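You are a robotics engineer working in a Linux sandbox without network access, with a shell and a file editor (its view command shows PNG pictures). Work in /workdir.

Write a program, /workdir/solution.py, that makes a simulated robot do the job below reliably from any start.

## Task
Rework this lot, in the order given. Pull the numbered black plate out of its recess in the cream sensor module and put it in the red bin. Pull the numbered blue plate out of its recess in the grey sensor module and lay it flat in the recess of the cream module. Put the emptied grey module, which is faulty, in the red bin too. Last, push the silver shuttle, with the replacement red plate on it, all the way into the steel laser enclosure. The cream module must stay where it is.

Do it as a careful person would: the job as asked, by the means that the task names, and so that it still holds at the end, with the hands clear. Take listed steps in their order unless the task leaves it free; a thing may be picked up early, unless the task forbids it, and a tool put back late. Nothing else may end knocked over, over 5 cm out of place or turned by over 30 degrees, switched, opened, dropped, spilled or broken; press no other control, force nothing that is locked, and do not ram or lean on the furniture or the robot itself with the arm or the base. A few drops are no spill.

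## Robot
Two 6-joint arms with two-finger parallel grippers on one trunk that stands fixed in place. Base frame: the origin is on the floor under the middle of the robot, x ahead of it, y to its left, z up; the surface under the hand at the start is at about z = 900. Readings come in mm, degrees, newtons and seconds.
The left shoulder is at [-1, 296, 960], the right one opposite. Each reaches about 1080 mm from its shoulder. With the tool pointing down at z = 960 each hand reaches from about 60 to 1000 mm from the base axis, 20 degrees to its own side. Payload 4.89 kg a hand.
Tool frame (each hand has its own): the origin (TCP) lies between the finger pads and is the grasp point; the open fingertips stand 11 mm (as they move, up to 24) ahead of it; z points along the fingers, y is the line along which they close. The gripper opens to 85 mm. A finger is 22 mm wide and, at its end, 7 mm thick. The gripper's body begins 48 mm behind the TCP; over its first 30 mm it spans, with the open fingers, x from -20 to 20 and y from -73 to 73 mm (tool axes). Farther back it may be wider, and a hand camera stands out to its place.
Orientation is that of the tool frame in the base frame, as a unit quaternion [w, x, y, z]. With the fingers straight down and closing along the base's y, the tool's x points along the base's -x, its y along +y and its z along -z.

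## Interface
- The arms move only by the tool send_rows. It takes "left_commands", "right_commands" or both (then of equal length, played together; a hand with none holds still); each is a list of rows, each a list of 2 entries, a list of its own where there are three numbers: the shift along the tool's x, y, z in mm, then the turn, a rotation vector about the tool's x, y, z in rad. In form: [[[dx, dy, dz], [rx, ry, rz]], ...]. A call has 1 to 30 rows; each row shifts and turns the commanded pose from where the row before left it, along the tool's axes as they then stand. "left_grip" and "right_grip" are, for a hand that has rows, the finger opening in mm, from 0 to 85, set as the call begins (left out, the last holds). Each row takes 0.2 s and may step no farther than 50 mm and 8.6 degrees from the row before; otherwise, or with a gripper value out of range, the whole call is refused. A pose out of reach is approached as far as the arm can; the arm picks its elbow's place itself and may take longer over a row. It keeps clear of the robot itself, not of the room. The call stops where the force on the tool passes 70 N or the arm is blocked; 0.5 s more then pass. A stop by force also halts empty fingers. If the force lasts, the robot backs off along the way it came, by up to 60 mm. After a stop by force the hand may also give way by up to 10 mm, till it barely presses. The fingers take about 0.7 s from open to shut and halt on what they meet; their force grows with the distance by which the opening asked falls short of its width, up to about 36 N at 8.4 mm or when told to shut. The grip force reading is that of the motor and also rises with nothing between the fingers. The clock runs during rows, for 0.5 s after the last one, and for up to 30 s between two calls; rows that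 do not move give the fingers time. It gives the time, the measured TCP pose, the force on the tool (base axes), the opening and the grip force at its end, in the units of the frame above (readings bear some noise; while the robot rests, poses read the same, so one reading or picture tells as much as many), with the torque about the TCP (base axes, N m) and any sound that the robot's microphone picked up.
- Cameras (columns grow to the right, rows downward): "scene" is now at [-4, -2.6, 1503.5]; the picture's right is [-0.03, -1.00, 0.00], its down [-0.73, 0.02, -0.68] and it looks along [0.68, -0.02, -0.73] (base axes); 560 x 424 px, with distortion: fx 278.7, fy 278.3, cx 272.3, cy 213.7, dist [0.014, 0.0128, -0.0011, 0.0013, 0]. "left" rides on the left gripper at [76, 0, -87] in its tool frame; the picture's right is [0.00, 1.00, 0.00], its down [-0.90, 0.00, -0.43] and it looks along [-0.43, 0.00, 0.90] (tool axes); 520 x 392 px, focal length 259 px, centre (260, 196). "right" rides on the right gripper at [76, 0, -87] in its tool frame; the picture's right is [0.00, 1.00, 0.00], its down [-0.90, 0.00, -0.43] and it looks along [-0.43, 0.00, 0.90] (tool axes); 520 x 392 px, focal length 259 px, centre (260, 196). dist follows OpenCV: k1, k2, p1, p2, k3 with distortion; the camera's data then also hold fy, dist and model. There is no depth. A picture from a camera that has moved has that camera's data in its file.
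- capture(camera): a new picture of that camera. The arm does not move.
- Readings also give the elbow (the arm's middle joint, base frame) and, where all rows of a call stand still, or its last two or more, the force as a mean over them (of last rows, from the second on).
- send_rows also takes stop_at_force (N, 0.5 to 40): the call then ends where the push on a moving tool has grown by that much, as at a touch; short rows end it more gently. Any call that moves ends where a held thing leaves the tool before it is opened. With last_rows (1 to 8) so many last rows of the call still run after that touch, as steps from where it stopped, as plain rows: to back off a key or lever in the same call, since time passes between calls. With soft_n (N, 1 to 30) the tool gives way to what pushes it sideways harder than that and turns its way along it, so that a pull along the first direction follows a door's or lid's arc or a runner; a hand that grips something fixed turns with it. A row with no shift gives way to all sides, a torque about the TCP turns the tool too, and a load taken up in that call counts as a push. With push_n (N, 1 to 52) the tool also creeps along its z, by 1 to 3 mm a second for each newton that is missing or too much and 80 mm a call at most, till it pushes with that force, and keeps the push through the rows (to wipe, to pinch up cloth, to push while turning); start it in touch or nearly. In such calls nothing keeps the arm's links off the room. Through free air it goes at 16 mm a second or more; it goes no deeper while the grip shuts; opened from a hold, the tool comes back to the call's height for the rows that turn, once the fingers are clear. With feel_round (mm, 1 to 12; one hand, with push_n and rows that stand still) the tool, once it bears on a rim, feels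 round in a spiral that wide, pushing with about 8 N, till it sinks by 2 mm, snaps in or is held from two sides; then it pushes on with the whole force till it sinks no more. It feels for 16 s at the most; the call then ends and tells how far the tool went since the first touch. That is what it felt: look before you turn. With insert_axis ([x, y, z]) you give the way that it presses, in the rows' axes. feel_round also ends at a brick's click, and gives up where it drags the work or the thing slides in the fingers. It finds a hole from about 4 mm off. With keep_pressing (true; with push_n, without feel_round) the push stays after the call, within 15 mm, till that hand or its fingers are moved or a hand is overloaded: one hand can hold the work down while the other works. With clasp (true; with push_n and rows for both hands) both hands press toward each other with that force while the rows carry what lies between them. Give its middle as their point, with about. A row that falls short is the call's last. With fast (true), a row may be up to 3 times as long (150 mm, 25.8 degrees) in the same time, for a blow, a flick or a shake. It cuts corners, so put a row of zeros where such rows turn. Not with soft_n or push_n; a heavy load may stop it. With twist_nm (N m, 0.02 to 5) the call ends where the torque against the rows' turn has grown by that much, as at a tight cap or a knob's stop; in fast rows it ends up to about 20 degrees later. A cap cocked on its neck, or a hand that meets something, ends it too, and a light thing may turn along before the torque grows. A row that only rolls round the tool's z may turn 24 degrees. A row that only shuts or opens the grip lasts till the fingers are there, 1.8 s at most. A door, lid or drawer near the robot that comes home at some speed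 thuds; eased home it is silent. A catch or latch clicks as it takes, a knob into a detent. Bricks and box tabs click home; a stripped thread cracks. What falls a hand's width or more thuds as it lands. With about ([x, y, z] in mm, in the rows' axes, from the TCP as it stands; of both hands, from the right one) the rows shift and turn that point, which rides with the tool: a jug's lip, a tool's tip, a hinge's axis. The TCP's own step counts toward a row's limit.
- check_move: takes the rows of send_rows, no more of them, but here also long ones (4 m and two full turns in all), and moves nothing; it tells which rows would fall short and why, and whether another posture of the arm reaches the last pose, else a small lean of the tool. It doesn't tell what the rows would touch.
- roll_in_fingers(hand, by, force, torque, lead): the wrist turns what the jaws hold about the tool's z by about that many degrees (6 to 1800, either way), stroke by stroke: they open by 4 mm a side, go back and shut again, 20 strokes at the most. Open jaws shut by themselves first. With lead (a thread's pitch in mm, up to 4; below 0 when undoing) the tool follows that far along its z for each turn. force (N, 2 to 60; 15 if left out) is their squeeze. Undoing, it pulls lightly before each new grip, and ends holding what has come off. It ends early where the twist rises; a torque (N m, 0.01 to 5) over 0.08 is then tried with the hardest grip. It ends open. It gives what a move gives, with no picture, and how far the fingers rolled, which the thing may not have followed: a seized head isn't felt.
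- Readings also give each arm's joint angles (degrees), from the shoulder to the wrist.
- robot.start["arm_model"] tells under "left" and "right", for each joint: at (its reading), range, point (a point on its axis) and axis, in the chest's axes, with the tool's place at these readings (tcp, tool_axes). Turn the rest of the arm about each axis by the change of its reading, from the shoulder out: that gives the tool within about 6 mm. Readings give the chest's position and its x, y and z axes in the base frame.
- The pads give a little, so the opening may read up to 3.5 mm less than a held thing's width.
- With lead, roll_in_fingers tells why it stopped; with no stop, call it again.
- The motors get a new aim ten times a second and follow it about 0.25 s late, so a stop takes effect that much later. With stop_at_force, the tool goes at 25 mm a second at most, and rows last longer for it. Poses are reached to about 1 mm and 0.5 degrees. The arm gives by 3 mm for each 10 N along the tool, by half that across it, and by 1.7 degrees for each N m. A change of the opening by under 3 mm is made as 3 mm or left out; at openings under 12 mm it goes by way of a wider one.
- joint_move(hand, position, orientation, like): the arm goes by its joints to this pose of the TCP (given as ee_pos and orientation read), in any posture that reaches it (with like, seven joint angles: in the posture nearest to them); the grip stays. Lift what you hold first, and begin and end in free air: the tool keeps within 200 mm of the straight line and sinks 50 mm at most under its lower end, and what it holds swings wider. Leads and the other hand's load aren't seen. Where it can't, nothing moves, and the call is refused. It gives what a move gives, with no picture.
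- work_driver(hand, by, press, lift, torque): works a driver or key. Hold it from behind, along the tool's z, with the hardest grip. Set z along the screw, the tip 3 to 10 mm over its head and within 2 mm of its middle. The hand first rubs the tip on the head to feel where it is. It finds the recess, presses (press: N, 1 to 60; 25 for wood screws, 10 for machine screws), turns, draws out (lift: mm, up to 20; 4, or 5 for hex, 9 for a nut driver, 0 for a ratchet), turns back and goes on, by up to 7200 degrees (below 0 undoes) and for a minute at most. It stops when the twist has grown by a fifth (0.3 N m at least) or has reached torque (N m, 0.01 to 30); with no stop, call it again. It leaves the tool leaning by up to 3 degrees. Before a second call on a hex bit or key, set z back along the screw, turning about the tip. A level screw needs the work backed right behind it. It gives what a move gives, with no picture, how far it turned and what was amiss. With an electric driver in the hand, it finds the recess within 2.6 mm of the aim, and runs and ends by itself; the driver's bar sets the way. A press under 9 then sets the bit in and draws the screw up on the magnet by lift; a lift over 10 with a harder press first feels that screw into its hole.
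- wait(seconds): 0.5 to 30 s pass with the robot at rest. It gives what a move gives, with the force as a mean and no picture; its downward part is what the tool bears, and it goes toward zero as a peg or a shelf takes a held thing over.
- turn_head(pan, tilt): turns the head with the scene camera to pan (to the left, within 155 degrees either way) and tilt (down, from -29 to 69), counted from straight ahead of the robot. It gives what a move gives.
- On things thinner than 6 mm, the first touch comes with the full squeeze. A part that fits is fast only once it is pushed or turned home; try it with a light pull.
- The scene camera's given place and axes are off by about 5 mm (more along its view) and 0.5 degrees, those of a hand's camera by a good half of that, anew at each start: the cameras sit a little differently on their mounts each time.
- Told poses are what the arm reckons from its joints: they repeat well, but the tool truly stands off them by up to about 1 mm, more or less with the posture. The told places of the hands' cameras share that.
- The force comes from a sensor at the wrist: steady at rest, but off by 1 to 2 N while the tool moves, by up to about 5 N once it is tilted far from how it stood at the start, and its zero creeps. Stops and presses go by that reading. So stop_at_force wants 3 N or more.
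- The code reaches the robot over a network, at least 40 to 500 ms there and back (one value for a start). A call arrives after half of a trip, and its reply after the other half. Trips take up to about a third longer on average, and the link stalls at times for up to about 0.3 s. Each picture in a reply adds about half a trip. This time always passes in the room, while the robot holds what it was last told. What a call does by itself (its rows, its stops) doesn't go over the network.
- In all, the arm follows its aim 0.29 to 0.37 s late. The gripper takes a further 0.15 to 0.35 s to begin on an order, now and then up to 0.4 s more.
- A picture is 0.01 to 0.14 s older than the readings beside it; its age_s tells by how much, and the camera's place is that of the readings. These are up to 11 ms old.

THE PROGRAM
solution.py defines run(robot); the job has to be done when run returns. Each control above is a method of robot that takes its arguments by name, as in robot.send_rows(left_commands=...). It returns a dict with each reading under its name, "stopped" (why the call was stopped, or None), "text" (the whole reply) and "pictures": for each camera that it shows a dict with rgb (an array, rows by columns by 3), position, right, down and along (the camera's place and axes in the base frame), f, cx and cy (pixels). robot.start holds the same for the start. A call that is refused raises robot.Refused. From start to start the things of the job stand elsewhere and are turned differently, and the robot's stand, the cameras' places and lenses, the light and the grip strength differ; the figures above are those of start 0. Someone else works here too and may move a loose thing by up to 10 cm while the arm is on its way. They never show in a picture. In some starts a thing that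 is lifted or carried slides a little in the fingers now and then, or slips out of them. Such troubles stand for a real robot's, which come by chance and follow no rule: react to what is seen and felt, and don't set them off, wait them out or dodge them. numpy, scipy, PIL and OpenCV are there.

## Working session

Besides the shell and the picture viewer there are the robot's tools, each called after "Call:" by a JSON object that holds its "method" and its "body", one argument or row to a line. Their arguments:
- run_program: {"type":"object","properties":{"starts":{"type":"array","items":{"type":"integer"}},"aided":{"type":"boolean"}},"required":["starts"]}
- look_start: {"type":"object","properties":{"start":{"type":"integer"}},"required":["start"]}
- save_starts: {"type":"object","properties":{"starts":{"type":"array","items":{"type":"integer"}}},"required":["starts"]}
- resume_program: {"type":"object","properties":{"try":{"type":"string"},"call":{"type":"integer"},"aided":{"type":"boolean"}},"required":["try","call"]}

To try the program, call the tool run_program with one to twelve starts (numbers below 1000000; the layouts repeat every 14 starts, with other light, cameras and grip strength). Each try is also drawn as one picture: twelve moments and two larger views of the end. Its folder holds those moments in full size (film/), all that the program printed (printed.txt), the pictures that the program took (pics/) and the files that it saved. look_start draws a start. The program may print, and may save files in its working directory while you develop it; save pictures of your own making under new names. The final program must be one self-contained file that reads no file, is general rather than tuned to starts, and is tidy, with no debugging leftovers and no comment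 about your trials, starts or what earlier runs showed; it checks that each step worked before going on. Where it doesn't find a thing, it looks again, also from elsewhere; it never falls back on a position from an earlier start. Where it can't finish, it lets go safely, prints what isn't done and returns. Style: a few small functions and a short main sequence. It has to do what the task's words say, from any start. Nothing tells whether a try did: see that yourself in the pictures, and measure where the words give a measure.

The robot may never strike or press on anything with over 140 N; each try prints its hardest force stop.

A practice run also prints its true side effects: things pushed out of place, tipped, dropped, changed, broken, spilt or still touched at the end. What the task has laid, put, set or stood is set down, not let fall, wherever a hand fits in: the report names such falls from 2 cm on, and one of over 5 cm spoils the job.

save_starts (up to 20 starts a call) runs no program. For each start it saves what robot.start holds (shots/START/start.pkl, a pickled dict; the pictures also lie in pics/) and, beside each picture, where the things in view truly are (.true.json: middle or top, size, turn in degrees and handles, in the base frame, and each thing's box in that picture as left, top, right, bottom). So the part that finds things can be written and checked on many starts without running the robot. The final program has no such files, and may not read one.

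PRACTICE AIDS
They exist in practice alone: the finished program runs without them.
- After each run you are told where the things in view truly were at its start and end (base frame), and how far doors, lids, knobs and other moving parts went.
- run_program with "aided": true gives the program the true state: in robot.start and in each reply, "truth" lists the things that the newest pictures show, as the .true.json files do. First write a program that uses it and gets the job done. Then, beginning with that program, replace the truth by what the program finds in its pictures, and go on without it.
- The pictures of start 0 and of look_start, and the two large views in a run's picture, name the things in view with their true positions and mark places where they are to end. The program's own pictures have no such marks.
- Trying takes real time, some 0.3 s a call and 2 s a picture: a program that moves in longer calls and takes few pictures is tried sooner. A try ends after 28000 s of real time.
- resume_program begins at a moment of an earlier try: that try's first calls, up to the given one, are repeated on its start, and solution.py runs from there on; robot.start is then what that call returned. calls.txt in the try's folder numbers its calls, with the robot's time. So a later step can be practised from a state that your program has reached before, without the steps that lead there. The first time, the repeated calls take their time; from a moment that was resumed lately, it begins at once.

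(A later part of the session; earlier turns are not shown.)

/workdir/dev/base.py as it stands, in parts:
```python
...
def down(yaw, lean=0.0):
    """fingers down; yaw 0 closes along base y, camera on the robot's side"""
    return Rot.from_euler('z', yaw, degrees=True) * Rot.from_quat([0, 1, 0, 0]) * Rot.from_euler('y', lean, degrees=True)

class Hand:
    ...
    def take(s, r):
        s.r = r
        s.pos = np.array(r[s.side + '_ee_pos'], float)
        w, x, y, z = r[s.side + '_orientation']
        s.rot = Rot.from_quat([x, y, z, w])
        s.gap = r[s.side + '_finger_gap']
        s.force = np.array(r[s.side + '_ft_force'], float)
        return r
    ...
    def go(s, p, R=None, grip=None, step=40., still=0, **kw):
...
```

```bash
cd /workdir; ls runs/002_start0 runs/002_start0/pics | head -70; cat runs/002_start0/calls.txt | head -30; cat > dev/mont.py <<'EOF'
import sys
from PIL import Image, ImageDraw
def mont(files, out, cols=3, scale=1.0):
    ims=[Image.open(f).convert('RGB') for f in files]
    ims=[im.resize((int(im.width*scale),int(im.height*scale)),Image.LANCZOS) for im in ims]
    w=max(i.width for i in ims);h=max(i.height for i in ims)
    M=Image.new('RGB',(w*cols,h*((len(ims)+cols-1)//cols)))
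    for i,im in enumerate(ims):
        ImageDraw.Draw(im).text((2,2),'/'.join(files[i].split('/')[-3:]).replace('pics/',''),fill=(255,255,0))
        M.paste(im,((i%cols)*w,(i//cols)*h))
    M.save(out)
if __name__=='__main__':
    mont(sys.argv[4:],sys.argv[1],int(sys.argv[2]),float(sys.argv[3]))
EOF
python3 dev/mont.py /tmp/a.png 3 1 $(ls runs/002_start0/pics/*left.png | tail -12)
```

```text
runs/002_start0:
calls.txt
film
film.png
pics
printed.txt
solution.py

runs/002_start0/pics:
000_left.json
000_left.png
000_right.json
000_right.png
000_scene.json
000_scene.png
002_left.json
002_left.png
004_left.json
004_left.png
007_left.json
007_left.png
009_left.json
009_left.png
013_left.json
013_left.png
017_left.json
017_left.png
019_left.json
019_left.png
021_left.json
021_left.png
024_left.json
024_left.png
026_left.json
026_left.png
028_left.json
028_left.png
031_left.json
031_left.png
032_scene.json
032_scene.png
1 1.9 s send_rows
2 2.0 s capture
3 3.4 s send_rows
4 3.5 s capture
5 6.7 s send_rows
6 6.8 s capture
7 8.5 s send_rows
8 8.6 s capture
9 11.8 s send_rows
10 13.6 s send_rows
11 13.7 s capture
12 15.5 s send_rows
13 18.6 s send_rows
14 18.6 s capture
15 20.9 s send_rows
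16 21.0 s capture
17 22.9 s send_rows
18 22.9 s capture
19 26.2 s send_rows
20 26.3 s capture
21 27.5 s send_rows
22 27.6 s capture
23 30.8 s send_rows
24 30.9 s capture
25 33.5 s send_rows
26 33.6 s capture
27 33.8 s capture
```

View /tmp/a.png

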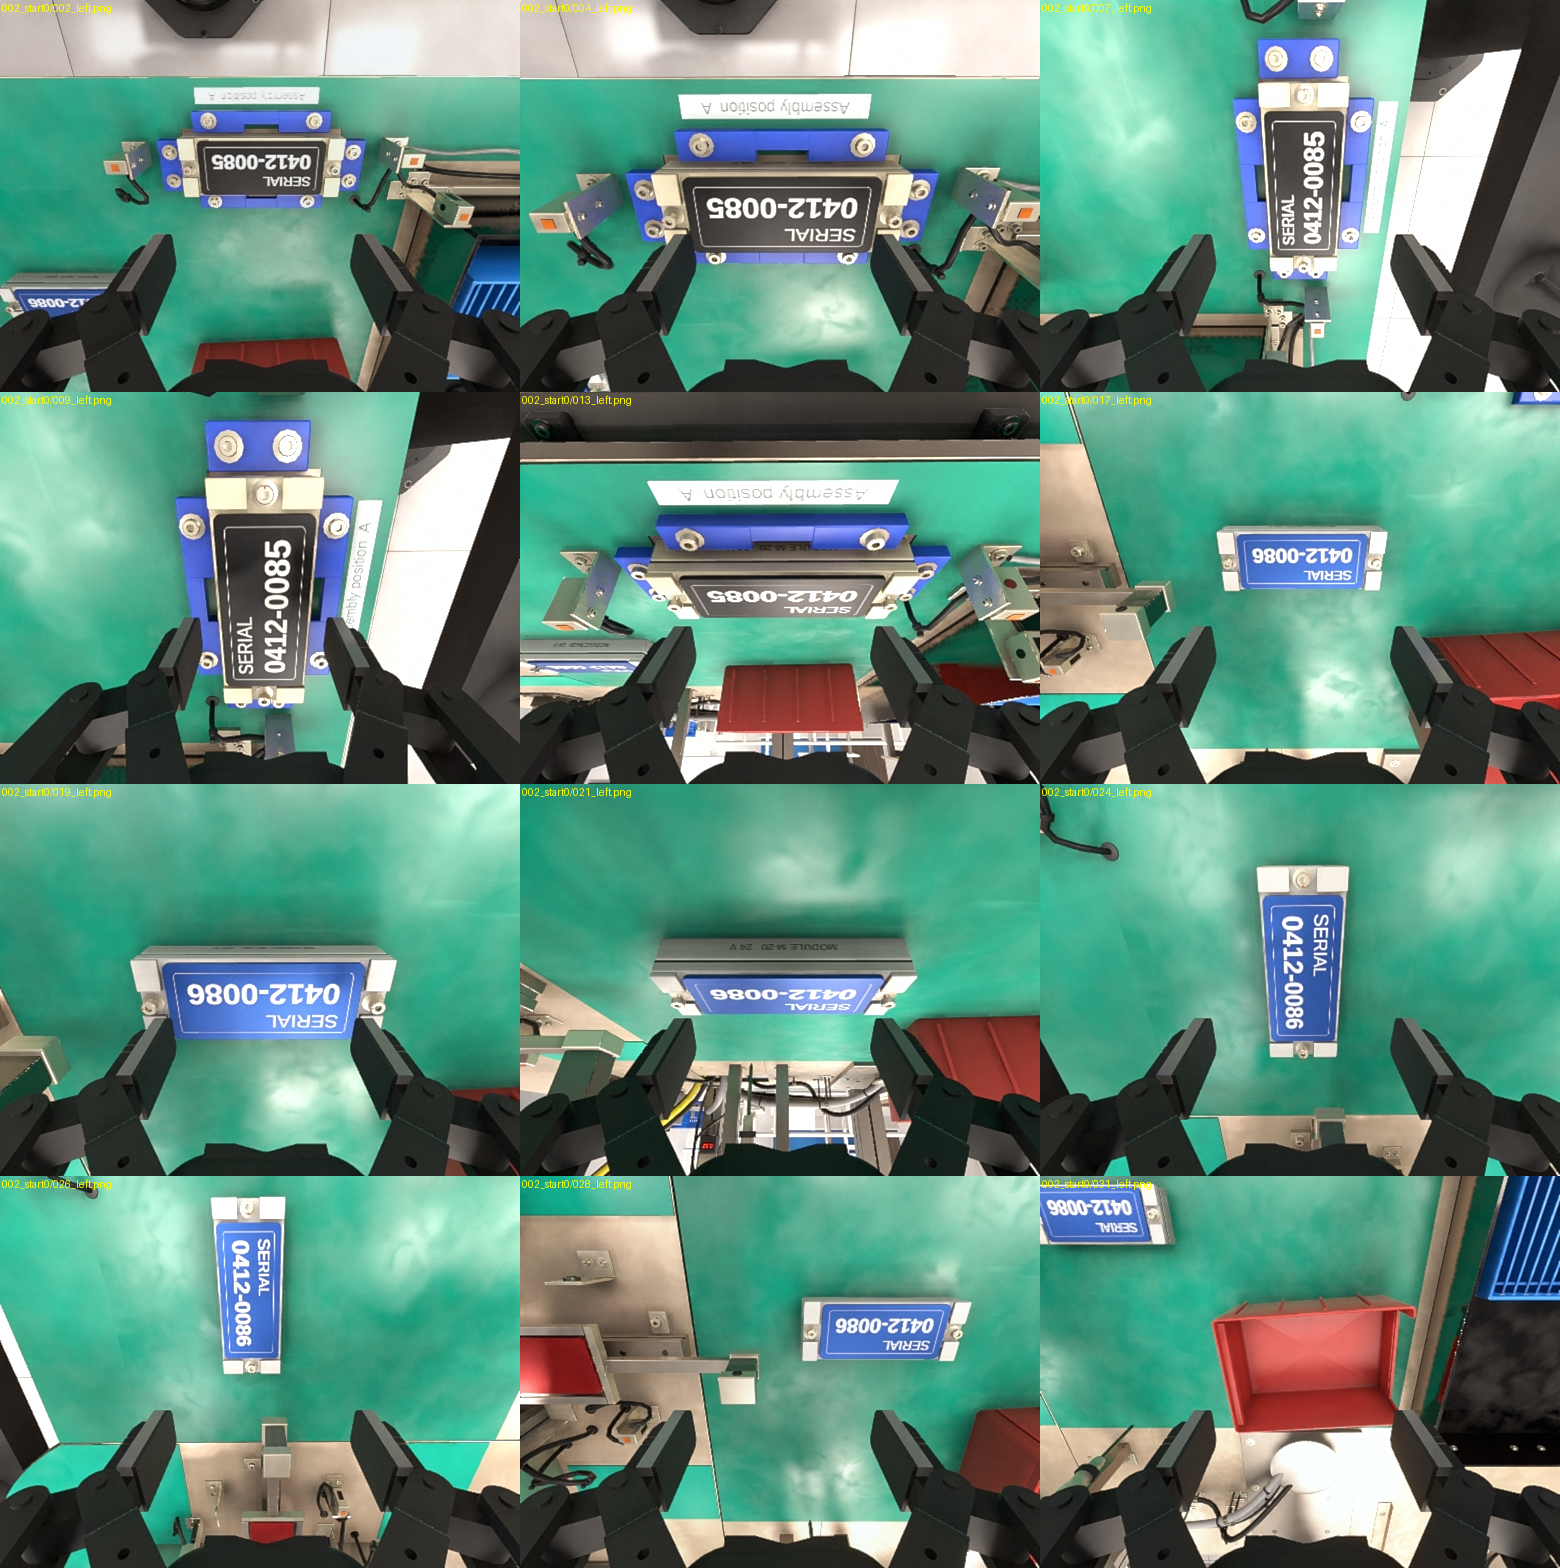

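```bash
cd /workdir; python3 -c "
from PIL import Image
p='runs/002_start0/pics/'
M=Image.new('RGB',(1500,1100))
M.paste(Image.open(p+'013_left.png').crop((110,110,410,240)).resize((1500,650),Image.BICUBIC),(0,0))
M.paste(Image.open(p+'021_left.png').crop((110,145,410,235)).resize((1500,450),Image.BICUBIC),(0,650))
M.save('/tmp/a.png')"
```

```text
(no output)
```

View /tmp/a.png

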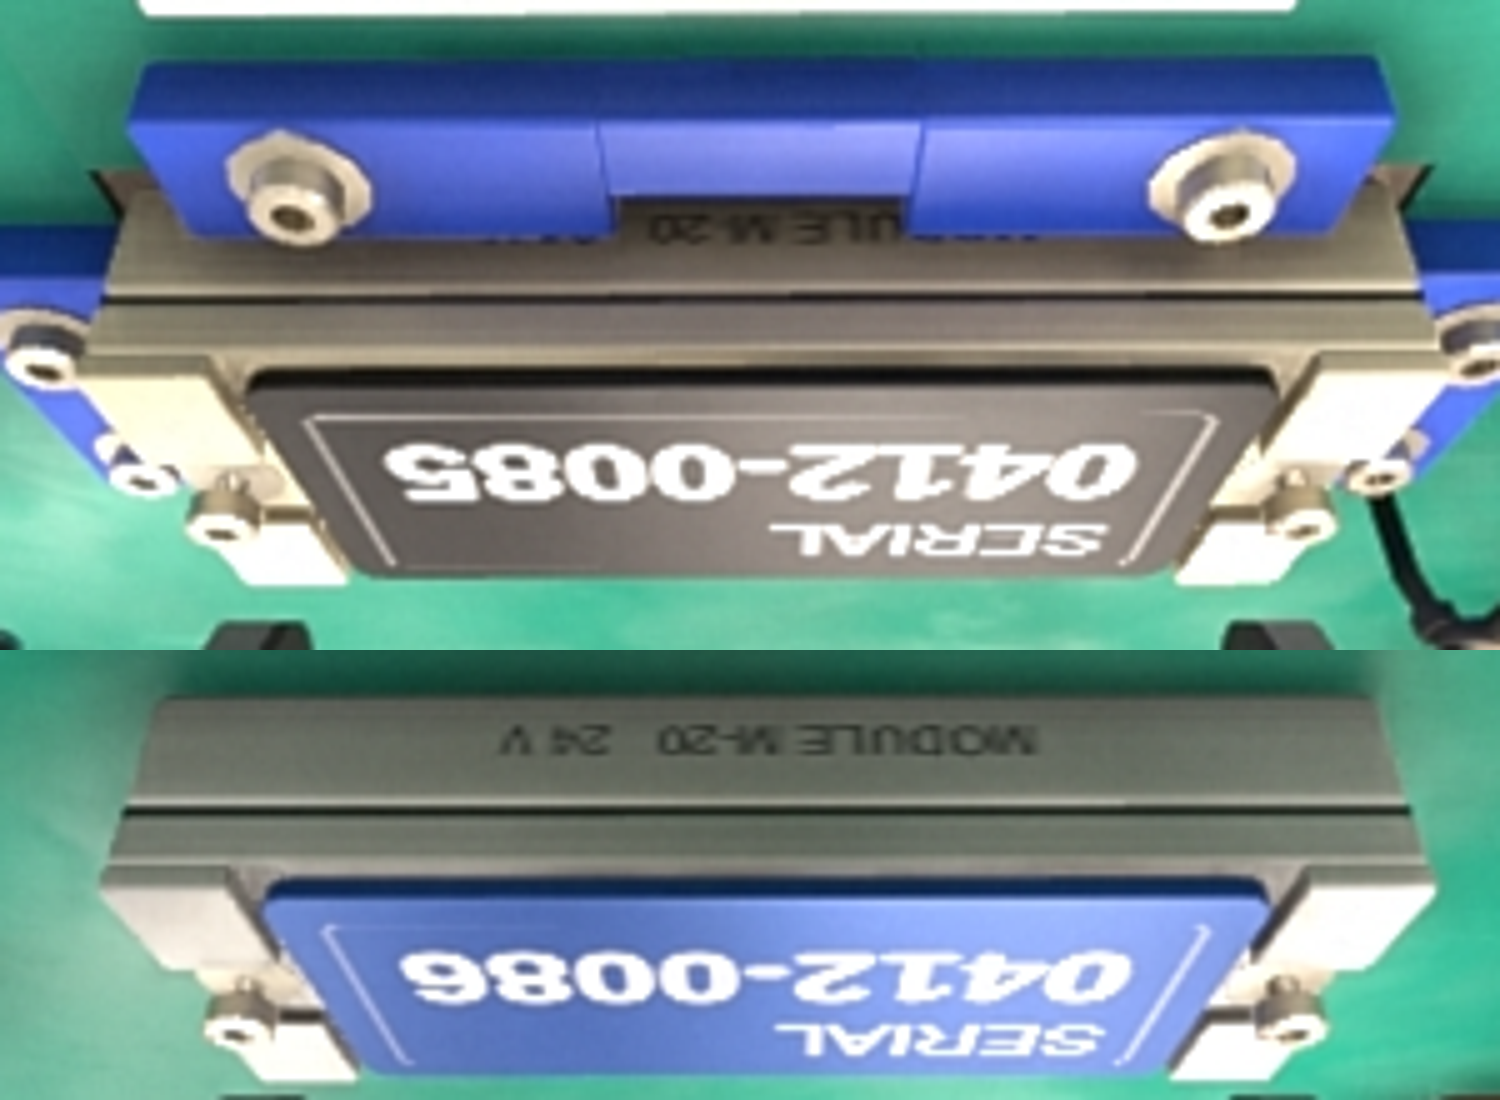

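```bash
cd /workdir; cat dev/base.py > solution.py; cat >> solution.py <<'EOF'

def run(robot):
    L, R = Hand(robot, 'left'), Hand(robot, 'right')
    def show(tag, h=L, pic=False):
        print(tag, 't', h.r['t'], h.pos, 'gap', h.gap, 'gf', h.r['left_gripper_force'], 'F', h.force, 'M', h.r['left_moment'], h.r['stopped'], np.round((down(90).inv()*h.rot).as_rotvec(degrees=True),2))
        extra = [l for l in h.r['text'].split('\n') if not l.startswith(('t:','left_','right_','chest','head','left joints'))]
        if extra: print('   ', extra)
        if pic:
            r = robot.capture(camera=h.side)
            print('   ', [(t['name'], t.get('centre'), t.get('yaw'), t.get('tilt')) for t in r['truth'] if t['name'] in ('marked plate','sensor module')] if isinstance(r['truth'], list) else r['truth'])
    def rel(d, **kw):
        L.cp, L.cr = L.pos.copy(), L.rot
        return L.go(L.pos + d, **kw)
    for (x, y, top) in [(425, 201, 925), (590, -20, 927)]:
        L.go([x, y, 1020], down(90), grip=44); show('above')
        L.go([x, y, top + 30], still=3); show('near')
        L.go([x, y, top + 15], step=0.7, stop_at_force=3); show('touch')
        L.take(robot.wait(seconds=0.5)); show('wait')
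        z0 = L.pos[2]
        rel([0, 0, 0], still=3); show('zero rows')
        rel([0, 0, 0.5], still=3); show('up .5')
        rel([0, 0, 0.5], still=3); show('up .5')
        rel([0, 0, 0.5], still=3); show('up .5')
        rel([0, 0, 0.5], still=3); show('up .5')
        rel([0, 0, 3], still=3); show('up 3')
        rel([0, 0, 0], still=4, grip=58); show('open')
        rel([0, 0, z0 - 1.0 - 2.2 - L.pos[2]], still=3); show('down', pic=True)
        rel([0, 0, 0], still=6, grip=40); show('shut', pic=True)
        for i in range(4):
            rel([0, 0, 1], still=3); show('lift 1')
        rel([0, 0, 6], still=3); show('lift 6', pic=True)
        rel([0, 0, 40], still=3); show('lift 40', pic=True)
        rel([0, 0, -44], still=3); show('back')
        L.go(L.pos - [0, 0, 10], step=0.7, stop_at_force=3); show('touch')
        rel([0, 0, 0], still=4, grip=58); show('open', pic=True)
        rel([0, 0, 60]); show('up', pic=True)
EOF
```

```text
(no output)
```

Call:
{"method": "run_program", "body": {
  "starts": [0],
  "aided": true
}}

```text
start 0: the program ran to its end; ended at 85 s after 58 calls; force stops 0; side effects: none; picture: runs/003_start0/film.png
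truly, at the start (base frame, mm): marked plate middle [425.0, 201.0, 923.0], turned -90.0 degrees; reject bin middle [748.0, 214.0, 945.0], turned -176.0 degrees; marked plate middle [590.0, -20.0, 925.0], turned -90.0 degrees; recess of the cream module top [425.0, 201.0, 922.0], turned -90.0 degrees; sensor module middle [590.0, -20.0, 913.0], turned -90.0 degrees; marking shuttle middle [611.0, -284.0, 948.0], slid to 150.0 (shut 0.0, open 150.0); sensor module middle [425.0, 201.0, 911.0], turned -90.0 degrees; laser shutter middle [614.0, -381.0, 1098.0], slid to 99.2 (shut 0.0, open 100.0); blank plate middle [610.0, -320.0, 955.0], turned -90.0 degrees
truly, at the end (base frame, mm): marked plate middle [430.0, 200.0, 923.0], turned -89.0 degrees; reject bin middle [748.0, 214.0, 945.0], turned -176.0 degrees; marked plate middle [590.0, -20.0, 925.0], turned -90.0 degrees; recess of the cream module top [425.0, 201.0, 922.0], turned -90.0 degrees; sensor module middle [590.0, -20.0, 913.0], turned -90.0 degrees; marking shuttle middle [611.0, -284.0, 948.0], slid to 150.0 (shut 0.0, open 150.0); sensor module middle [425.0, 201.0, 911.0], turned -90.0 degrees; right lid screw of the grey module middle [590.0, -84.0, 930.0], turned to 0.0 degrees (shut 0.0, open 1800.0); left lid screw of the grey module middle [590.0, 44.0, 930.0], turned to 0.0 degrees (shut 0.0, open 1800.0); blank plate middle [610.0, -320.0, 955.0], turned -90.0 degrees; electric screwdriver middle [875.0, -69.0, 1102.0], turned -90.0 degrees; laser shutter middle [614.0, -381.0, 1098.0], slid to 99.2 (shut 0.0, open 100.0)
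truly, parts that move: marking shuttle slides from 0 (shut) to 150 (open) mm: 150 at the start, 150 to 150 on the way, 150 at the end; laser shutter slides from 0 (shut) to 100 (open) mm: 99.2 at the start, 99.2 to 99.2 on the way, 99.2 at the end; left lid screw of the cream module turns from 0 (shut) to 1800 (open) degrees: 0 at the start, 0 to 0 on the way, 0 at the end; right lid screw of the cream module turns from 0 (shut) to 1800 (open) degrees: 0 at the start, 0 to 0 on the way, 0 at the end; right lid screw of the grey module turns from 0 (shut) to 1800 (open) degrees: 0 at the start, 0 to 0 on the way, 0 at the end; left lid screw of the grey module turns from 0 (shut) to 1800 (open) degrees: 0 at the start, 0 to 0 on the way, 0 at the end
0], -89.0, 0), ('marked plate', [590.0, -20.0, 925.0], -90.0, 0), ('sensor module', [590.0, -20.0, 913.0], -90.0, 0), ('sensor module', [425.0, 201.0, 911.0], -90.0, 0)]
lift 1 t 69.3 [590.4 -21.  949.2] gap 40.0 gf 0.3 F [-0.8  0.6  6.3] M [-0.06, -0.04, 0.01] None [-0.   -0.32 -0.  ]
lift 1 t 70.9 [590.5 -21.  949.3] gap 40.0 gf 0.3 F [-0.2  0.2  4.4] M [-0.04, -0.02, 0.01] None [-0.08 -0.24 -0.  ]
lift 1 t 72.5 [590.5 -21.  949.3] gap 40.0 gf 0.1 F [-0.4  0.3  2.5] M [-0.08, -0.09, 0.01] None [-0.08 -0.41 -0.  ]
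lift 1 t 74.0 [590.5 -21.  949.5] gap 40.0 gf 0.1 F [-0.1 -0.1  0.9] M [0.01, -0.03, 0.0] None [-0.08 -0.41 -0.  ]
lift 6 t 75.6 [590.4 -20.8 955.4] gap 40.0 gf 0.1 F [ 0.4 -0.3  0.5] M [0.05, 0.06, -0.01] None [-0.08 -0.41 -0.  ]
    [('marked plate', [430.0, 200.0, 923.0], -89.0, 0), ('marked plate', [590.0, -20.0, 925.0], -90.0, 0), ('sensor module', [590.0, -20.0, 913.0], -90.0, 0), ('sensor module', [425.0, 201.0, 911.0], -90.0, 0)]
lift 40 t 77.3 [589.6 -20.8 996.1] gap 40.0 gf 0.2 F [-0.3  0.5 -0.5] M [-0.08, -0.02, -0.01] None [-0.08 -0.41 -0.  ]
    [('marked plate', [430.0, 200.0, 923.0], -89.0, 0), ('marked plate', [590.0, -20.0, 925.0], -90.0, 0), ('sensor module', [590.0, -20.0, 913.0], -90.0, 0), ('sensor module', [425.0, 201.0, 911.0], -90.0, 0)]
back t 79.2 [590.2 -20.6 951.7] gap 40.0 gf 0.1 F [-0.3  0.   0.4] M [-0.02, -0.04, -0.01] None [-0.24 -0.41 -0.  ]
touch t 81.3 [590.2 -20.5 949.5] gap 40.0 gf 0.6 F [-0.4 -0.1  1.3] M [-0.01, -0.06, 0.0] stopped in row 8 (left hand): the force on the tool changed by as much as was asked; the commanded pose now lies on the row's line, as far along as the tool got [-0.08 -0.41 -0.  ]
    ["stopped in row 8 (left hand): the force on the tool changed by as much as was asked; the commanded pose now lies on the row's line, as far along as the tool got"]
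open t 83.5 [590.2 -20.5 949.5] gap 58.0 gf 0.1 F [ 0.  -0.1  0.4] M [0.01, 0.01, 0.02] None [-0.08 -0.41 -0.  ]
    [('marked plate', [430.0, 200.0, 923.0], -89.0, 0), ('marked plate', [590.0, -20.0, 925.0], -90.0, 0), ('sensor module', [590.0, -20.0, 913.0], -90.0, 0), ('sensor module', [425.0, 201.0, 911.0], -90.0, 0)]
up t 84.8 [ 589.9  -20.6 1008.9] gap 58.0 gf 0.1 F [-1.1 -0.6 -0.1] M [0.07, -0.15, -0.02] None [-0.08 -0.41 -0.  ]
    [('marked plate', [430.0, 200.0, 923.0], -89.0, 0), ('marked plate', [590.0, -20.0, 925.0], -90.0, 0), ('sensor module', [590.0, -20.0, 913.0], -90.0, 0), ('sensor module', [425.0, 201.0, 911.0], -90.0, 0)]
```

```bash
cd /workdir; grep -v "^    \[\"" runs/003_start0/printed.txt | sed "s/marked plate/P/g; s/sensor module/M/g; s/stopped in row.*tool got/STOP/" | head -52 | cut -c1-190
```

```text
above t 3.1 [ 424.5  201.5 1020.4] gap 44.0 gf 0.1 F [ 0.2 -0.3  1. ] M [0.04, 0.02, 0.0] None [ 0.    0.16 -0.08]
near t 4.9 [425.2 201.3 955.7] gap 44.0 gf 0.0 F [0.6 0.  0.3] M [-0.01, 0.1, 0.0] None [ 0.16  0.16 -0.  ]
touch t 8.8 [425.8 201.6 946.7] gap 44.0 gf 0.0 F [-0.2  0.   1.4] M [-0.01, -0.01, 0.01] STOP [ 0.08  0.08 -0.  ]
wait t 9.9 [425.8 201.6 946.8] gap 44.0 gf 0.5 F [0.1 0.3 1.3] M [-0.05, 0.04, 0.01] None [ 0.16  0.16 -0.  ]
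zero rows t 11.4 [425.8 201.6 946.8] gap 44.0 gf 0.1 F [0.1 0.1 1.3] M [-0.03, 0.04, 0.01] None [ 0.16  0.16 -0.  ]
up .5 t 13.0 [425.8 201.6 946.8] gap 44.0 gf 0.5 F [-0.3  0.1  1.4] M [-0.03, -0.02, 0.01] None [ 0.16  0.16 -0.  ]
up .5 t 14.5 [425.7 201.9 947.9] gap 44.0 gf 0.0 F [-0.2  0.1  0.8] M [-0.03, -0.03, 0.01] None [ 0.16  0.16 -0.  ]
up .5 t 16.3 [425.7 201.9 947.9] gap 44.0 gf 0.0 F [-0.4  0.2  0.9] M [-0.04, -0.05, 0.0] None [ 0.16  0.16 -0.  ]
up .5 t 17.8 [425.7 201.7 948.8] gap 44.0 gf 0.0 F [-0.8  0.2  0.4] M [-0.04, -0.12, 0.0] None [ 0.16  0.16 -0.  ]
up 3 t 19.4 [425.7 201.6 951.8] gap 44.0 gf 0.0 F [-0.2  0.2 -0.3] M [-0.03, -0.02, -0.01] None [ 0.16  0.16 -0.  ]
open t 21.6 [425.7 201.6 951.8] gap 58.0 gf 0.0 F [ 0.1  0.3 -0.2] M [-0.05, 0.02, -0.01] None [ 0.16  0.16 -0.  ]
down t 23.1 [424.6 201.8 943.7] gap 58.0 gf 0.2 F [0.3 0.1 1.2] M [-0.02, 0.04, -0.01] None [ 0.16  0.16 -0.  ]
    [('P', [424.0, 201.0, 923.0], -90.0, 0), ('P', [590.0, -20.0, 925.0], -90.0, 0), ('M', [590.0, -20.0, 913.0], -90.0, 0), ('M', [425.0, 201.0, 911.0], -90.0, 0)]
shut t 26.1 [425.2 201.4 946.6] gap 40.4 gf 1.3 F [-0.9  0.3  8.4] M [-0.05, -0.11, -0.01] None [ 0.41  0.24 -0.  ]
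    [('P', [429.0, 201.0, 923.0], -89.0, 0), ('P', [590.0, -20.0, 925.0], -90.0, 0), ('M', [590.0, -20.0, 913.0], -90.0, 0), ('M', [425.0, 201.0, 911.0], -90.0, 0)]
lift 1 t 27.8 [425.5 201.4 946.8] gap 40.4 gf 0.7 F [-1.6  0.7  5.9] M [-0.02, -0.08, -0.01] None [ 0.24  0.08 -0.  ]
lift 1 t 29.4 [425.6 201.3 946.8] gap 40.4 gf 0.2 F [-0.9  0.9  5.7] M [-0.07, -0.04, 0.0] None [ 0.24  0.08 -0.  ]
lift 1 t 30.9 [425.4 201.3 947. ] gap 40.0 gf 0.0 F [-0.9  0.6  3.2] M [-0.04, -0.05, 0.0] None [ 0.24  0.08 -0.  ]
lift 1 t 32.5 [425.4 201.2 947.2] gap 40.0 gf 0.2 F [-0.5  0.4  1.3] M [-0.06, -0.08, 0.0] None [ 0.08  0.24 -0.  ]
lift 6 t 34.0 [425.4 201.4 953.5] gap 40.0 gf 0.0 F [ 0.   0.1 -0.2] M [-0.03, 0.01, -0.02] None [ 0.08  0.24 -0.  ]
    [('P', [430.0, 200.0, 923.0], -89.0, 0), ('P', [590.0, -20.0, 925.0], -90.0, 0), ('M', [590.0, -20.0, 913.0], -90.0, 0), ('M', [425.0, 201.0, 911.0], -90.0, 0)]
lift 40 t 35.7 [424.4 201.3 993.7] gap 40.0 gf 0.1 F [0.1 0.6 0.4] M [-0.09, 0.02, 0.0] None [ 0.08  0.24 -0.  ]
    [('P', [430.0, 200.0, 923.0], -89.0, 0), ('P', [590.0, -20.0, 925.0], -90.0, 0), ('M', [590.0, -20.0, 913.0], -90.0, 0), ('M', [425.0, 201.0, 911.0], -90.0, 0)]
back t 37.6 [425.1 201.9 949.5] gap 40.0 gf 0.0 F [-0.1  0.3  0.9] M [-0.04, -0.02, 0.01] None [ 0.08  0.24 -0.  ]
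touch t 39.6 [425.1 201.8 947.2] gap 40.0 gf 0.1 F [0.1 0.2 1.8] M [-0.05, 0.02, 0.01] STOP [ 0.08  0.08 -0.  ]
open t 41.8 [425.1 201.8 947.2] gap 58.0 gf 0.1 F [0.5 0.6 0.7] M [-0.1, 0.05, 0.0] None [ 0.08  0.24 -0.  ]
    [('P', [430.0, 200.0, 923.0], -89.0, 0), ('P', [590.0, -20.0, 925.0], -90.0, 0), ('M', [590.0, -20.0, 913.0], -90.0, 0), ('M', [425.0, 201.0, 911.0], -90.0, 0)]
up t 43.1 [ 424.9  201.9 1007.1] gap 58.0 gf 0.0 F [0.3 0.3 0. ] M [-0.05, 0.04, -0.01] None [ 0.16  0.16 -0.  ]
    [('P', [430.0, 200.0, 923.0], -89.0, 0), ('P', [590.0, -20.0, 925.0], -90.0, 0), ('M', [590.0, -20.0, 913.0], -90.0, 0), ('M', [425.0, 201.0, 911.0], -90.0, 0)]
above t 45.5 [ 590.1  -20.8 1017.6] gap 44.0 gf 0.0 F [-1.1  1.   0. ] M [-0.16, -0.16, 0.0] None [-0.24 -0.57 -0.  ]
near t 47.2 [590.1 -20.6 955.8] gap 44.0 gf 0.0 F [0.  0.9 1.1] M [-0.12, 0.01, -0.01] None [-0.08 -0.41 -0.  ]
touch t 50.7 [590.1 -20.4 948.6] gap 44.0 gf 0.4 F [-0.3  0.   1.9] M [-0.03, -0.06, 0.0] STOP [-0.08 -0.41 -0.  ]
wait t 51.8 [590.1 -20.4 948.7] gap 44.0 gf 0.4 F [0.1 0.1 0.8] M [-0.03, -0.01, 0.0] None [-0.08 -0.41 -0.  ]
zero rows t 53.4 [590.1 -20.4 948.7] gap 44.0 gf 0.4 F [0.  0.1 1.6] M [-0.03, -0.01, 0.0] None [-0.08 -0.41 -0.  ]
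up .5 t 55.0 [590.1 -20.4 948.7] gap 44.0 gf 0.3 F [-0.1 -0.3  1.1] M [0.03, -0.03, 0.0] None [-0.08 -0.41 -0.  ]
up .5 t 56.5 [590.  -20.4 949.7] gap 44.0 gf 0.1 F [-0.2 -0.3  0.7] M [0.04, -0.04, -0.01] None [-0.24 -0.41 -0.  ]
up .5 t 58.1 [590.  -20.4 949.7] gap 44.0 gf 0.1 F [-0.5 -0.4  0.3] M [0.06, -0.07, 0.0] None [-0.24 -0.41 -0.  ]
up .5 t 59.6 [590.1 -20.5 950.7] gap 44.0 gf 0.0 F [-0.5  0.   0.4] M [-0.01, -0.06, -0.01] None [-0.24 -0.41 -0.  ]
up 3 t 61.2 [590.1 -20.4 953.4] gap 44.0 gf 0.0 F [-0.2  0.8 -0.4] M [-0.12, -0.01, 0.0] None [-0.24 -0.41 -0.  ]
open t 63.3 [590.1 -20.4 953.4] gap 58.0 gf 0.1 F [-0.1  0.9 -0.2] M [-0.14, 0.0, 0.0] None [-0.24 -0.41 -0.  ]
down t 64.9 [590.1 -20.5 945.8] gap 58.0 gf 0.0 F [ 0.1 -0.1  0.6] M [0.0, 0.01, 0.0] None [-0.08 -0.41 -0.  ]
    [('P', [430.0, 200.0, 923.0], -89.0, 0), ('P', [590.0, -20.0, 925.0], -90.0, 0), ('M', [590.0, -20.0, 913.0], -90.0, 0), ('M', [425.0, 201.0, 911.0], -90.0, 0)]
shut t 67.7 [590.4 -20.9 949.2] gap 40.0 gf 0.1 F [-0.3  0.   7. ] M [-0.01, -0.06, 0.01] None [-0.   -0.32 -0.  ]
    [('P', [430.0, 200.0, 923.0], -89.0, 0), ('P', [590.0, -20.0, 925.0], -90.0, 0), ('M', [590.0, -20.0, 913.0], -90.0, 0), ('M', [425.0, 201.0, 911.0], -90.0, 0)]
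lift 1 t 69.3 [590.4 -21.  949.2] gap 40.0 gf 0.3 F [-0.8  0.6  6.3] M [-0.06, -0.04, 0.01] None [-0.   -0.32 -0.  ]
lift 1 t 70.9 [590.5 -21.  949.3] gap 40.0 gf 0.3 F [-0.2  0.2  4.4] M [-0.04, -0.02, 0.01] None [-0.08 -0.24 -0.  ]
lift 1 t 72.5 [590.5 -21.  949.3] gap 40.0 gf 0.1 F [-0.4  0.3  2.5] M [-0.08, -0.09, 0.01] None [-0.08 -0.41 -0.  ]
lift 1 t 74.0 [590.5 -21.  949.5] gap 40.0 gf 0.1 F [-0.1 -0.1  0.9] M [0.01, -0.03, 0.0] None [-0.08 -0.41 -0.  ]
lift 6 t 75.6 [590.4 -20.8 955.4] gap 40.0 gf 0.1 F [ 0.4 -0.3  0.5] M [0.05, 0.06, -0.01] None [-0.08 -0.41 -0.  ]
    [('P', [430.0, 200.0, 923.0], -89.0, 0), ('P', [590.0, -20.0, 925.0], -90.0, 0), ('M', [590.0, -20.0, 913.0], -90.0, 0), ('M', [425.0, 201.0, 911.0], -90.0, 0)]
lift 40 t 77.3 [589.6 -20.8 996.1] gap 40.0 gf 0.2 F [-0.3  0.5 -0.5] M [-0.08, -0.02, -0.01] None [-0.08 -0.41 -0.  ]
    [('P', [430.0, 200.0, 923.0], -89.0, 0), ('P', [590.0, -20.0, 925.0], -90.0, 0), ('M', [590.0, -20.0, 913.0], -90.0, 0), ('M', [425.0, 201.0, 911.0], -90.0, 0)]
```

```bash
cd /workdir; ls runs/003_start0/pics/*.png | tr '\n' ' '; python3 -c "
from PIL import Image
import glob
f=sorted(glob.glob('runs/003_start0/pics/*left.png'))[1:]
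M=Image.new('RGB',(1600,1000))
for i,k in enumerate([0,1,6,7]):
    M.paste(Image.open(f[k]).crop((160,190,360,315)).resize((800,500),Image.BICUBIC),((i%2)*800,(i//2)*500))
M.save('/tmp/a.png')"
```

```text
runs/003_start0/pics/000_left.png runs/003_start0/pics/000_right.png runs/003_start0/pics/000_scene.png runs/003_start0/pics/016_left.png runs/003_start0/pics/018_left.png runs/003_start0/pics/026_left.png runs/003_start0/pics/028_left.png runs/003_start0/pics/033_left.png runs/003_start0/pics/035_left.png runs/003_start0/pics/052_left.png runs/003_start0/pics/054_left.png runs/003_start0/pics/062_left.png runs/003_start0/pics/064_left.png runs/003_start0/pics/069_left.png runs/003_start0/pics/071_left.png 
```

View /tmp/a.png

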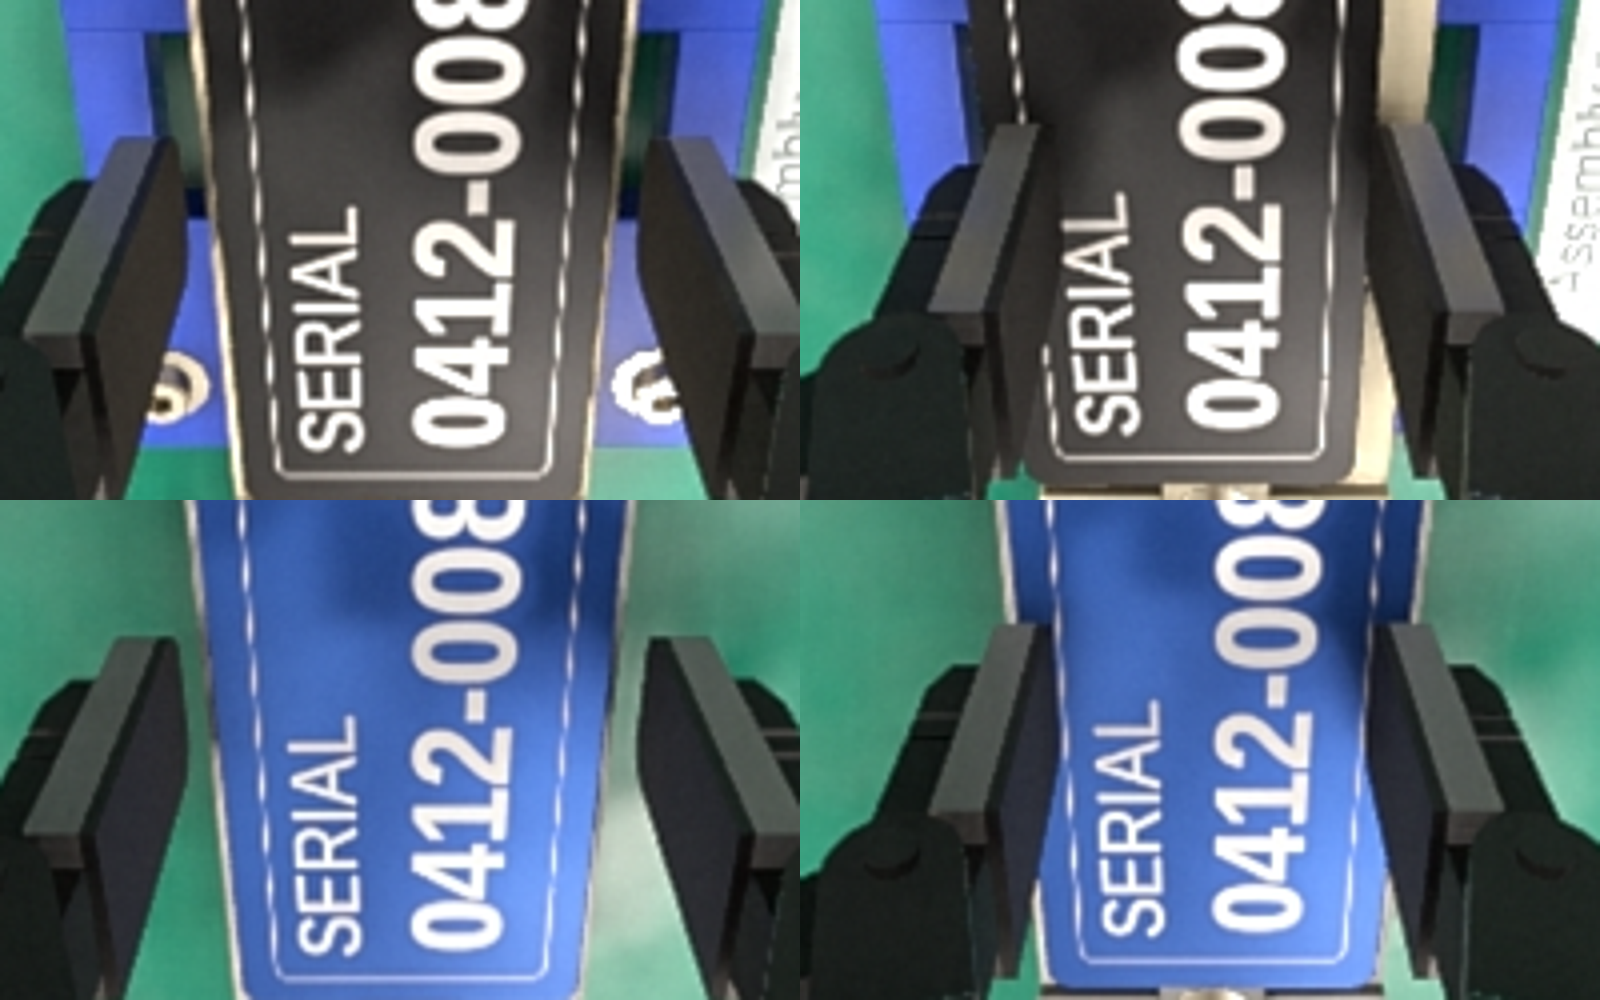

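```bash
cd /workdir; cat dev/base.py > solution.py; cat >> solution.py <<'EOF'

def run(robot):
    L, R = Hand(robot, 'left'), Hand(robot, 'right')
    log = open('log.txt', 'w')
    def show(tag, h=L, pic=False):
        s = f"{tag:8s} {h.pos} gap {h.gap} gf {h.r['left_gripper_force']} F {h.force} {'STOP' if h.r['stopped'] else ''}"
        extra = [l for l in h.r['text'].split('\n') if not l.startswith(('t:','left_','right_','chest','head','left joints','stopped in row'))]
        if extra: s += str(extra)
        if pic:
            r = robot.capture(camera=h.side)
            s += str([(t['name'][0], t.get('centre'), t.get('yaw'), t.get('tilt')) for t in r['truth'] if t['name'] in ('marked plate','sensor module') and abs(t['centre'][0]-h.pos[0])<50])
        print(s, file=log, flush=True)
    def rel(d, **kw):
        L.cp, L.cr = L.pos.copy(), L.rot
        return L.go(L.pos + d, **kw)
    for (x, y, top) in [(425, 201, 925), (590, -20, 927)]:
        L.go([x, y, 1020], down(90), grip=53)
        for width in [47, 46, 45, 44, 43]:
            L.go([x, y, top + 27], down(90), grip=53, still=3)
            rel([x - L.pos[0], y - L.pos[1], 0], still=2); show('near')
            L.go(L.pos - [0, 0, 14], step=1.0, stop_at_force=3); show('touch')
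            rel([0, 0, 0], still=5, grip=width); show(f'shut{width}')
            rel([0, 0, 40], step=10, still=3); show('lift 40', pic=True)
            rel([0, 0, -34], step=10, still=1)
            L.go(L.pos - [0, 0, 12], step=1.0, stop_at_force=3); show('touch')
            rel([0, 0, 0], still=4, grip=55); show('open', pic=True)
            rel([0, 0, 10])
        rel([0, 0, 60])
EOF
```

```text
(no output)
```

Call:
{"method": "run_program", "body": {
  "starts": [0],
  "aided": true
}}

```text
start 0: the program ran to its end; ended at 174 s after 114 calls; force stops 0; side effects: none; picture: runs/004_start0/film.png
truly, at the start (base frame, mm): marked plate middle [425.0, 201.0, 923.0], turned -90.0 degrees; reject bin middle [748.0, 214.0, 945.0], turned -176.0 degrees; marked plate middle [590.0, -20.0, 925.0], turned -90.0 degrees; recess of the cream module top [425.0, 201.0, 922.0], turned -90.0 degrees; sensor module middle [590.0, -20.0, 913.0], turned -90.0 degrees; marking shuttle middle [611.0, -284.0, 948.0], slid to 150.0 (shut 0.0, open 150.0); sensor module middle [425.0, 201.0, 911.0], turned -90.0 degrees; laser shutter middle [614.0, -381.0, 1098.0], slid to 99.2 (shut 0.0, open 100.0); blank plate middle [610.0, -320.0, 955.0], turned -90.0 degrees
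truly, at the end (base frame, mm): marked plate middle [425.0, 202.0, 923.0], turned -90.0 degrees; reject bin middle [748.0, 214.0, 945.0], turned -176.0 degrees; marked plate middle [590.0, -22.0, 925.0], turned -90.0 degrees; recess of the cream module top [425.0, 201.0, 922.0], turned -90.0 degrees; sensor module middle [592.0, -20.0, 913.0], turned -90.0 degrees; marking shuttle middle [611.0, -284.0, 948.0], slid to 150.0 (shut 0.0, open 150.0); sensor module middle [425.0, 201.0, 911.0], turned -90.0 degrees; left lid screw of the grey module middle [592.0, 44.0, 930.0], turned to 0.0 degrees (shut 0.0, open 1800.0); right lid screw of the grey module middle [591.0, -84.0, 930.0], turned to 0.0 degrees (shut 0.0, open 1800.0); blank plate middle [610.0, -320.0, 955.0], turned -90.0 degrees; electric screwdriver middle [875.0, -69.0, 1102.0], turned -90.0 degrees; laser shutter middle [614.0, -381.0, 1098.0], slid to 99.2 (shut 0.0, open 100.0)
truly, parts that move: marking shuttle slides from 0 (shut) to 150 (open) mm: 150 at the start, 150 to 150 on the way, 150 at the end; laser shutter slides from 0 (shut) to 100 (open) mm: 99.2 at the start, 99.2 to 99.2 on the way, 99.2 at the end; right lid screw of the cream module turns from 0 (shut) to 1800 (open) degrees: 0 at the start, 0 to 0 on the way, 0 at the end; left lid screw of the cream module turns from 0 (shut) to 1800 (open) degrees: 0 at the start, 0 to 0 on the way, 0 at the end; left lid screw of the grey module turns from 0 (shut) to 1800 (open) degrees: 0 at the start, 0 to 0 on the way, 0 at the end; right lid screw of the grey module turns from 0 (shut) to 1800 (open) degrees: 0 at the start, 0 to 0 on the way, 0 at the end
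```

```bash
cd /workdir; cat $(ls -d runs/* | tail -1)/log.txt | cut -c1-170 | sed 's/\.0,/,/g; s/\.0]/]/g'
```

```text
near     [425.  200.8 952.3] gap 53.2 gf 0.0 F [0.7 0.3 0.4] 
touch    [425.8 200.9 942. ] gap 53.2 gf 0.0 F [0.1 0.5 1. ] STOP
shut47   [425.7 200.7 942.9] gap 50.0 gf 7.9 F [-0.3 -0.1  3.1] 
lift 40  [425.1 201.  971.9] gap 47.2 gf 0.0 F [-0.4  0.   0.3] STOP[('m', [425, 201, 923], -90, 0), ('s', [424, 201, 911], -90, 0)]
touch    [426.1 200.8 945.7] gap 47.6 gf 0.2 F [ 0.2 -0.5  3.7] STOP
open     [424.7 201.7 944.2] gap 55.6 gf 0.0 F [-0.4  0.1 -0.3] [('m', [422, 202, 923], -90, 0), ('s', [425, 201, 911], -90, 0)]
near     [425.3 200.6 952.3] gap 52.4 gf 0.1 F [ 0.   0.7 -0.3] 
touch    [425.8 200.6 945.2] gap 52.4 gf 0.2 F [-0.1  0.1  1.2] STOP
shut46   [425.7 200.6 946.1] gap 46.8 gf 0.9 F [-0.5 -0.3  3.6] 
lift 40  [425.  200.9 985.4] gap 46.4 gf 0.1 F [-0.1  0.6 -0.4] [('m', [425, 202, 923], -90, 0), ('s', [425, 201, 911], -90, 0)]
touch    [426.  201.2 946.2] gap 46.8 gf 0.2 F [-0.4 -0.2  1.2] STOP
open     [426.  201.2 946.3] gap 55.6 gf 0.2 F [0.1 0.  0.8] [('m', [425, 202, 923], -90, 0), ('s', [425, 201, 911], -90, 0)]
near     [425.4 201.  951.6] gap 52.8 gf 0.0 F [-0.6  0.7 -0.1] 
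touch    [425.5 201.1 942. ] gap 52.8 gf 0.2 F [-0.5  0.1  1.7] STOP
shut45   [425.6 200.8 942.7] gap 50.0 gf 16.6 F [0.4 0.1 3. ] 
lift 40  [425.1 200.9 966.9] gap 44.8 gf 0.0 F [0.3 0.4 0.6] STOP[('m', [424, 202, 923], -90, 0), ('s', [424, 201, 911], -90, 0)]
touch    [426.7 200.5 945. ] gap 47.2 gf 8.4 F [-4.9  2.5 31.1] 
open     [426.7 200.4 946.7] gap 55.6 gf 0.2 F [-0.3  0.7  0.2] [('m', [425, 202, 923], -90, 0), ('s', [425, 201, 911], -90, 0)]
near     [424.6 201.1 938.5] gap 54.0 gf 4.6 F [0.9 0.5 0.9] 
touch    [424.6 201.  938.3] gap 54.0 gf 4.5 F [ 0.9  0.6 -0.3] STOP
shut44   [424.6 201.1 938.4] gap 54.0 gf 34.3 F [0.7 0.  0.7] 
lift 40  [424.9 201.3 978.4] gap 54.0 gf 34.5 F [-0.1  0.2 -2.1] [('m', [425, 202, 964], -90, 0), ('s', [425, 201, 952], -90, 0)]
touch    [424.8 201.3 938.3] gap 54.0 gf 34.5 F [-0.1  0.4 -1.6] STOP
open     [424.9 201.3 938.7] gap 55.2 gf 0.1 F [-0.1  0.4  0.3] [('m', [425, 202, 923], -90, 0), ('s', [425, 201, 911], -90, 0)]
near     [424.9 200.3 951.2] gap 52.4 gf 0.1 F [ 0.1  0.  -0.1] 
touch    [424.8 200.3 941.7] gap 52.4 gf 0.0 F [-0.7  0.2  0.9] STOP
shut43   [424.9 200.3 942.9] gap 50.0 gf 21.3 F [-0.4  0.7  2.9] 
lift 40  [424.9 200.1 981.9] gap 43.2 gf 0.0 F [0.1 0.1 0.4] STOP[('m', [425, 202, 923], -90, 0), ('s', [425, 201, 911], -90, 0)]
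touch    [424.8 200.3 946.8] gap 43.2 gf 0.4 F [-0.5  0.3  1.9] STOP
open     [424.8 200.3 946.8] gap 55.2 gf 0.1 F [-0.1  0.6  1.8] [('m', [425, 202, 923], -90, 0), ('s', [425, 201, 911], -90, 0)]
near     [589.3 -19.5 954. ] gap 52.4 gf 0.0 F [0.6 0.3 0.4] 
touch    [588.7 -19.8 946.1] gap 52.4 gf 0.5 F [0.2 0.2 1.3] STOP
shut47   [588.9 -19.9 948. ] gap 47.2 gf 0.3 F [0.3 0.5 3.8] 
lift 40  [588.5 -20.1 986. ] gap 47.2 gf 0.0 F [ 0.4  0.4 -0.4] [('m', [589, -20, 925], -90, 0), ('s', [590, -20, 913], -90, 0)]
touch    [588.8 -19.9 948. ] gap 47.2 gf 1.0 F [-0.2  0.4  1.3] STOP
open     [588.8 -19.9 948. ] gap 55.2 gf 0.1 F [-0.3  0.7  0.6] [('m', [589, -20, 925], -90, 0), ('s', [590, -20, 913], -90, 0)]
near     [589.4 -19.9 954. ] gap 52.4 gf 0.1 F [0.1 0.4 0.8] 
touch    [589.9 -20.  943.9] gap 52.4 gf 0.3 F [0.6 1.2 0.7] STOP
shut46   [589.8 -20.2 944.8] gap 50.0 gf 13.9 F [0.3 0.8 2.6] 
lift 40  [589.5 -19.8 968.7] gap 45.6 gf 0.1 F [-0.5  0.4  0.3] STOP[('m', [589, -20, 925], -90, 0), ('s', [590, -20, 913], -90, 0)]
touch    [590.5 -20.3 947.2] gap 47.6 gf 6.4 F [-2.1  3.  24.8] 
open     [590.6 -20.6 948.5] gap 55.6 gf 0.1 F [0.6 0.5 0.3] [('m', [590, -21, 925], -90, 0), ('s', [590, -20, 913], -90, 0)]
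near     [589.9 -20.  943.7] gap 52.8 gf 0.9 F [ 0.4 -2.4  6.3] 
touch    [589.8 -20.  943.9] gap 52.4 gf 0.0 F [-1.4  0.3  1.6] STOP
shut45   [590.2 -19.9 944.9] gap 50.0 gf 17.5 F [-0.7  0.4  2.8] 
lift 40  [589.4 -19.4 968.4] gap 44.4 gf 0.1 F [0.5 0.2 0.1] STOP[('m', [592, -20, 925], -90, 0), ('s', [590, -20, 913], -90, 0)]
touch    [590.9 -20.  946.3] gap 47.2 gf 8.8 F [-2.4  2.2 24.4] 
open     [590.7 -19.9 948.2] gap 55.2 gf 0.0 F [-0.1  0.9  0.5] [('m', [594, -21, 925], -90, 0), ('s', [590, -20, 913], -90, 0)]
near     [590.3 -19.7 943.6] gap 53.2 gf 2.0 F [2.5 3.3 6.9] 
touch    [589.8 -19.8 944.2] gap 52.8 gf 0.9 F [1.5 0.3 3. ] STOP
shut44   [589.3 -19.7 948.1] gap 44.4 gf 2.8 F [-0.3  0.3 10.5] 
lift 40  [588.8 -19.7 971.1] gap 43.6 gf 0.2 F [0.2 0.2 0.1] STOP[('m', [587, -21, 925], -90, 0), ('s', [590, -20, 913], -90, 0)]
touch    [590.7 -20.3 948.2] gap 44.0 gf 0.0 F [-0.8  0.6  3.5] STOP
open     [590.7 -20.2 947.2] gap 54.8 gf 0.0 F [-0.3 -0.2  0.6] [('m', [591, -22, 925], -90, 0), ('s', [590, -20, 913], -90, 0)]
near     [590.2 -20.2 954.1] gap 54.8 gf 0.0 F [-0.1  0.8  0.4] 
touch    [590.2 -19.3 941.8] gap 54.0 gf 6.0 F [1.7 0.3 1.6] STOP
shut43   [589.3 -19.5 944.7] gap 50.0 gf 21.6 F [-2.   1.2  7.3] 
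lift 40  [590.  -19.6 981.6] gap 50.0 gf 21.7 F [-0.4 -0.5 -0.6] [('m', [590, -22, 964], -90, 2), ('s', [592, -20, 913], -90, 0)]
touch    [590.3 -19.4 945. ] gap 50.0 gf 21.1 F [-0.2 -0.3  1.3] STOP
open     [590.4 -19.4 945. ] gap 55.2 gf 0.1 F [-0.2  0.   0.4] [('m', [590, -22, 925], -90, 0), ('s', [592, -20, 913], -90, 0)]
```

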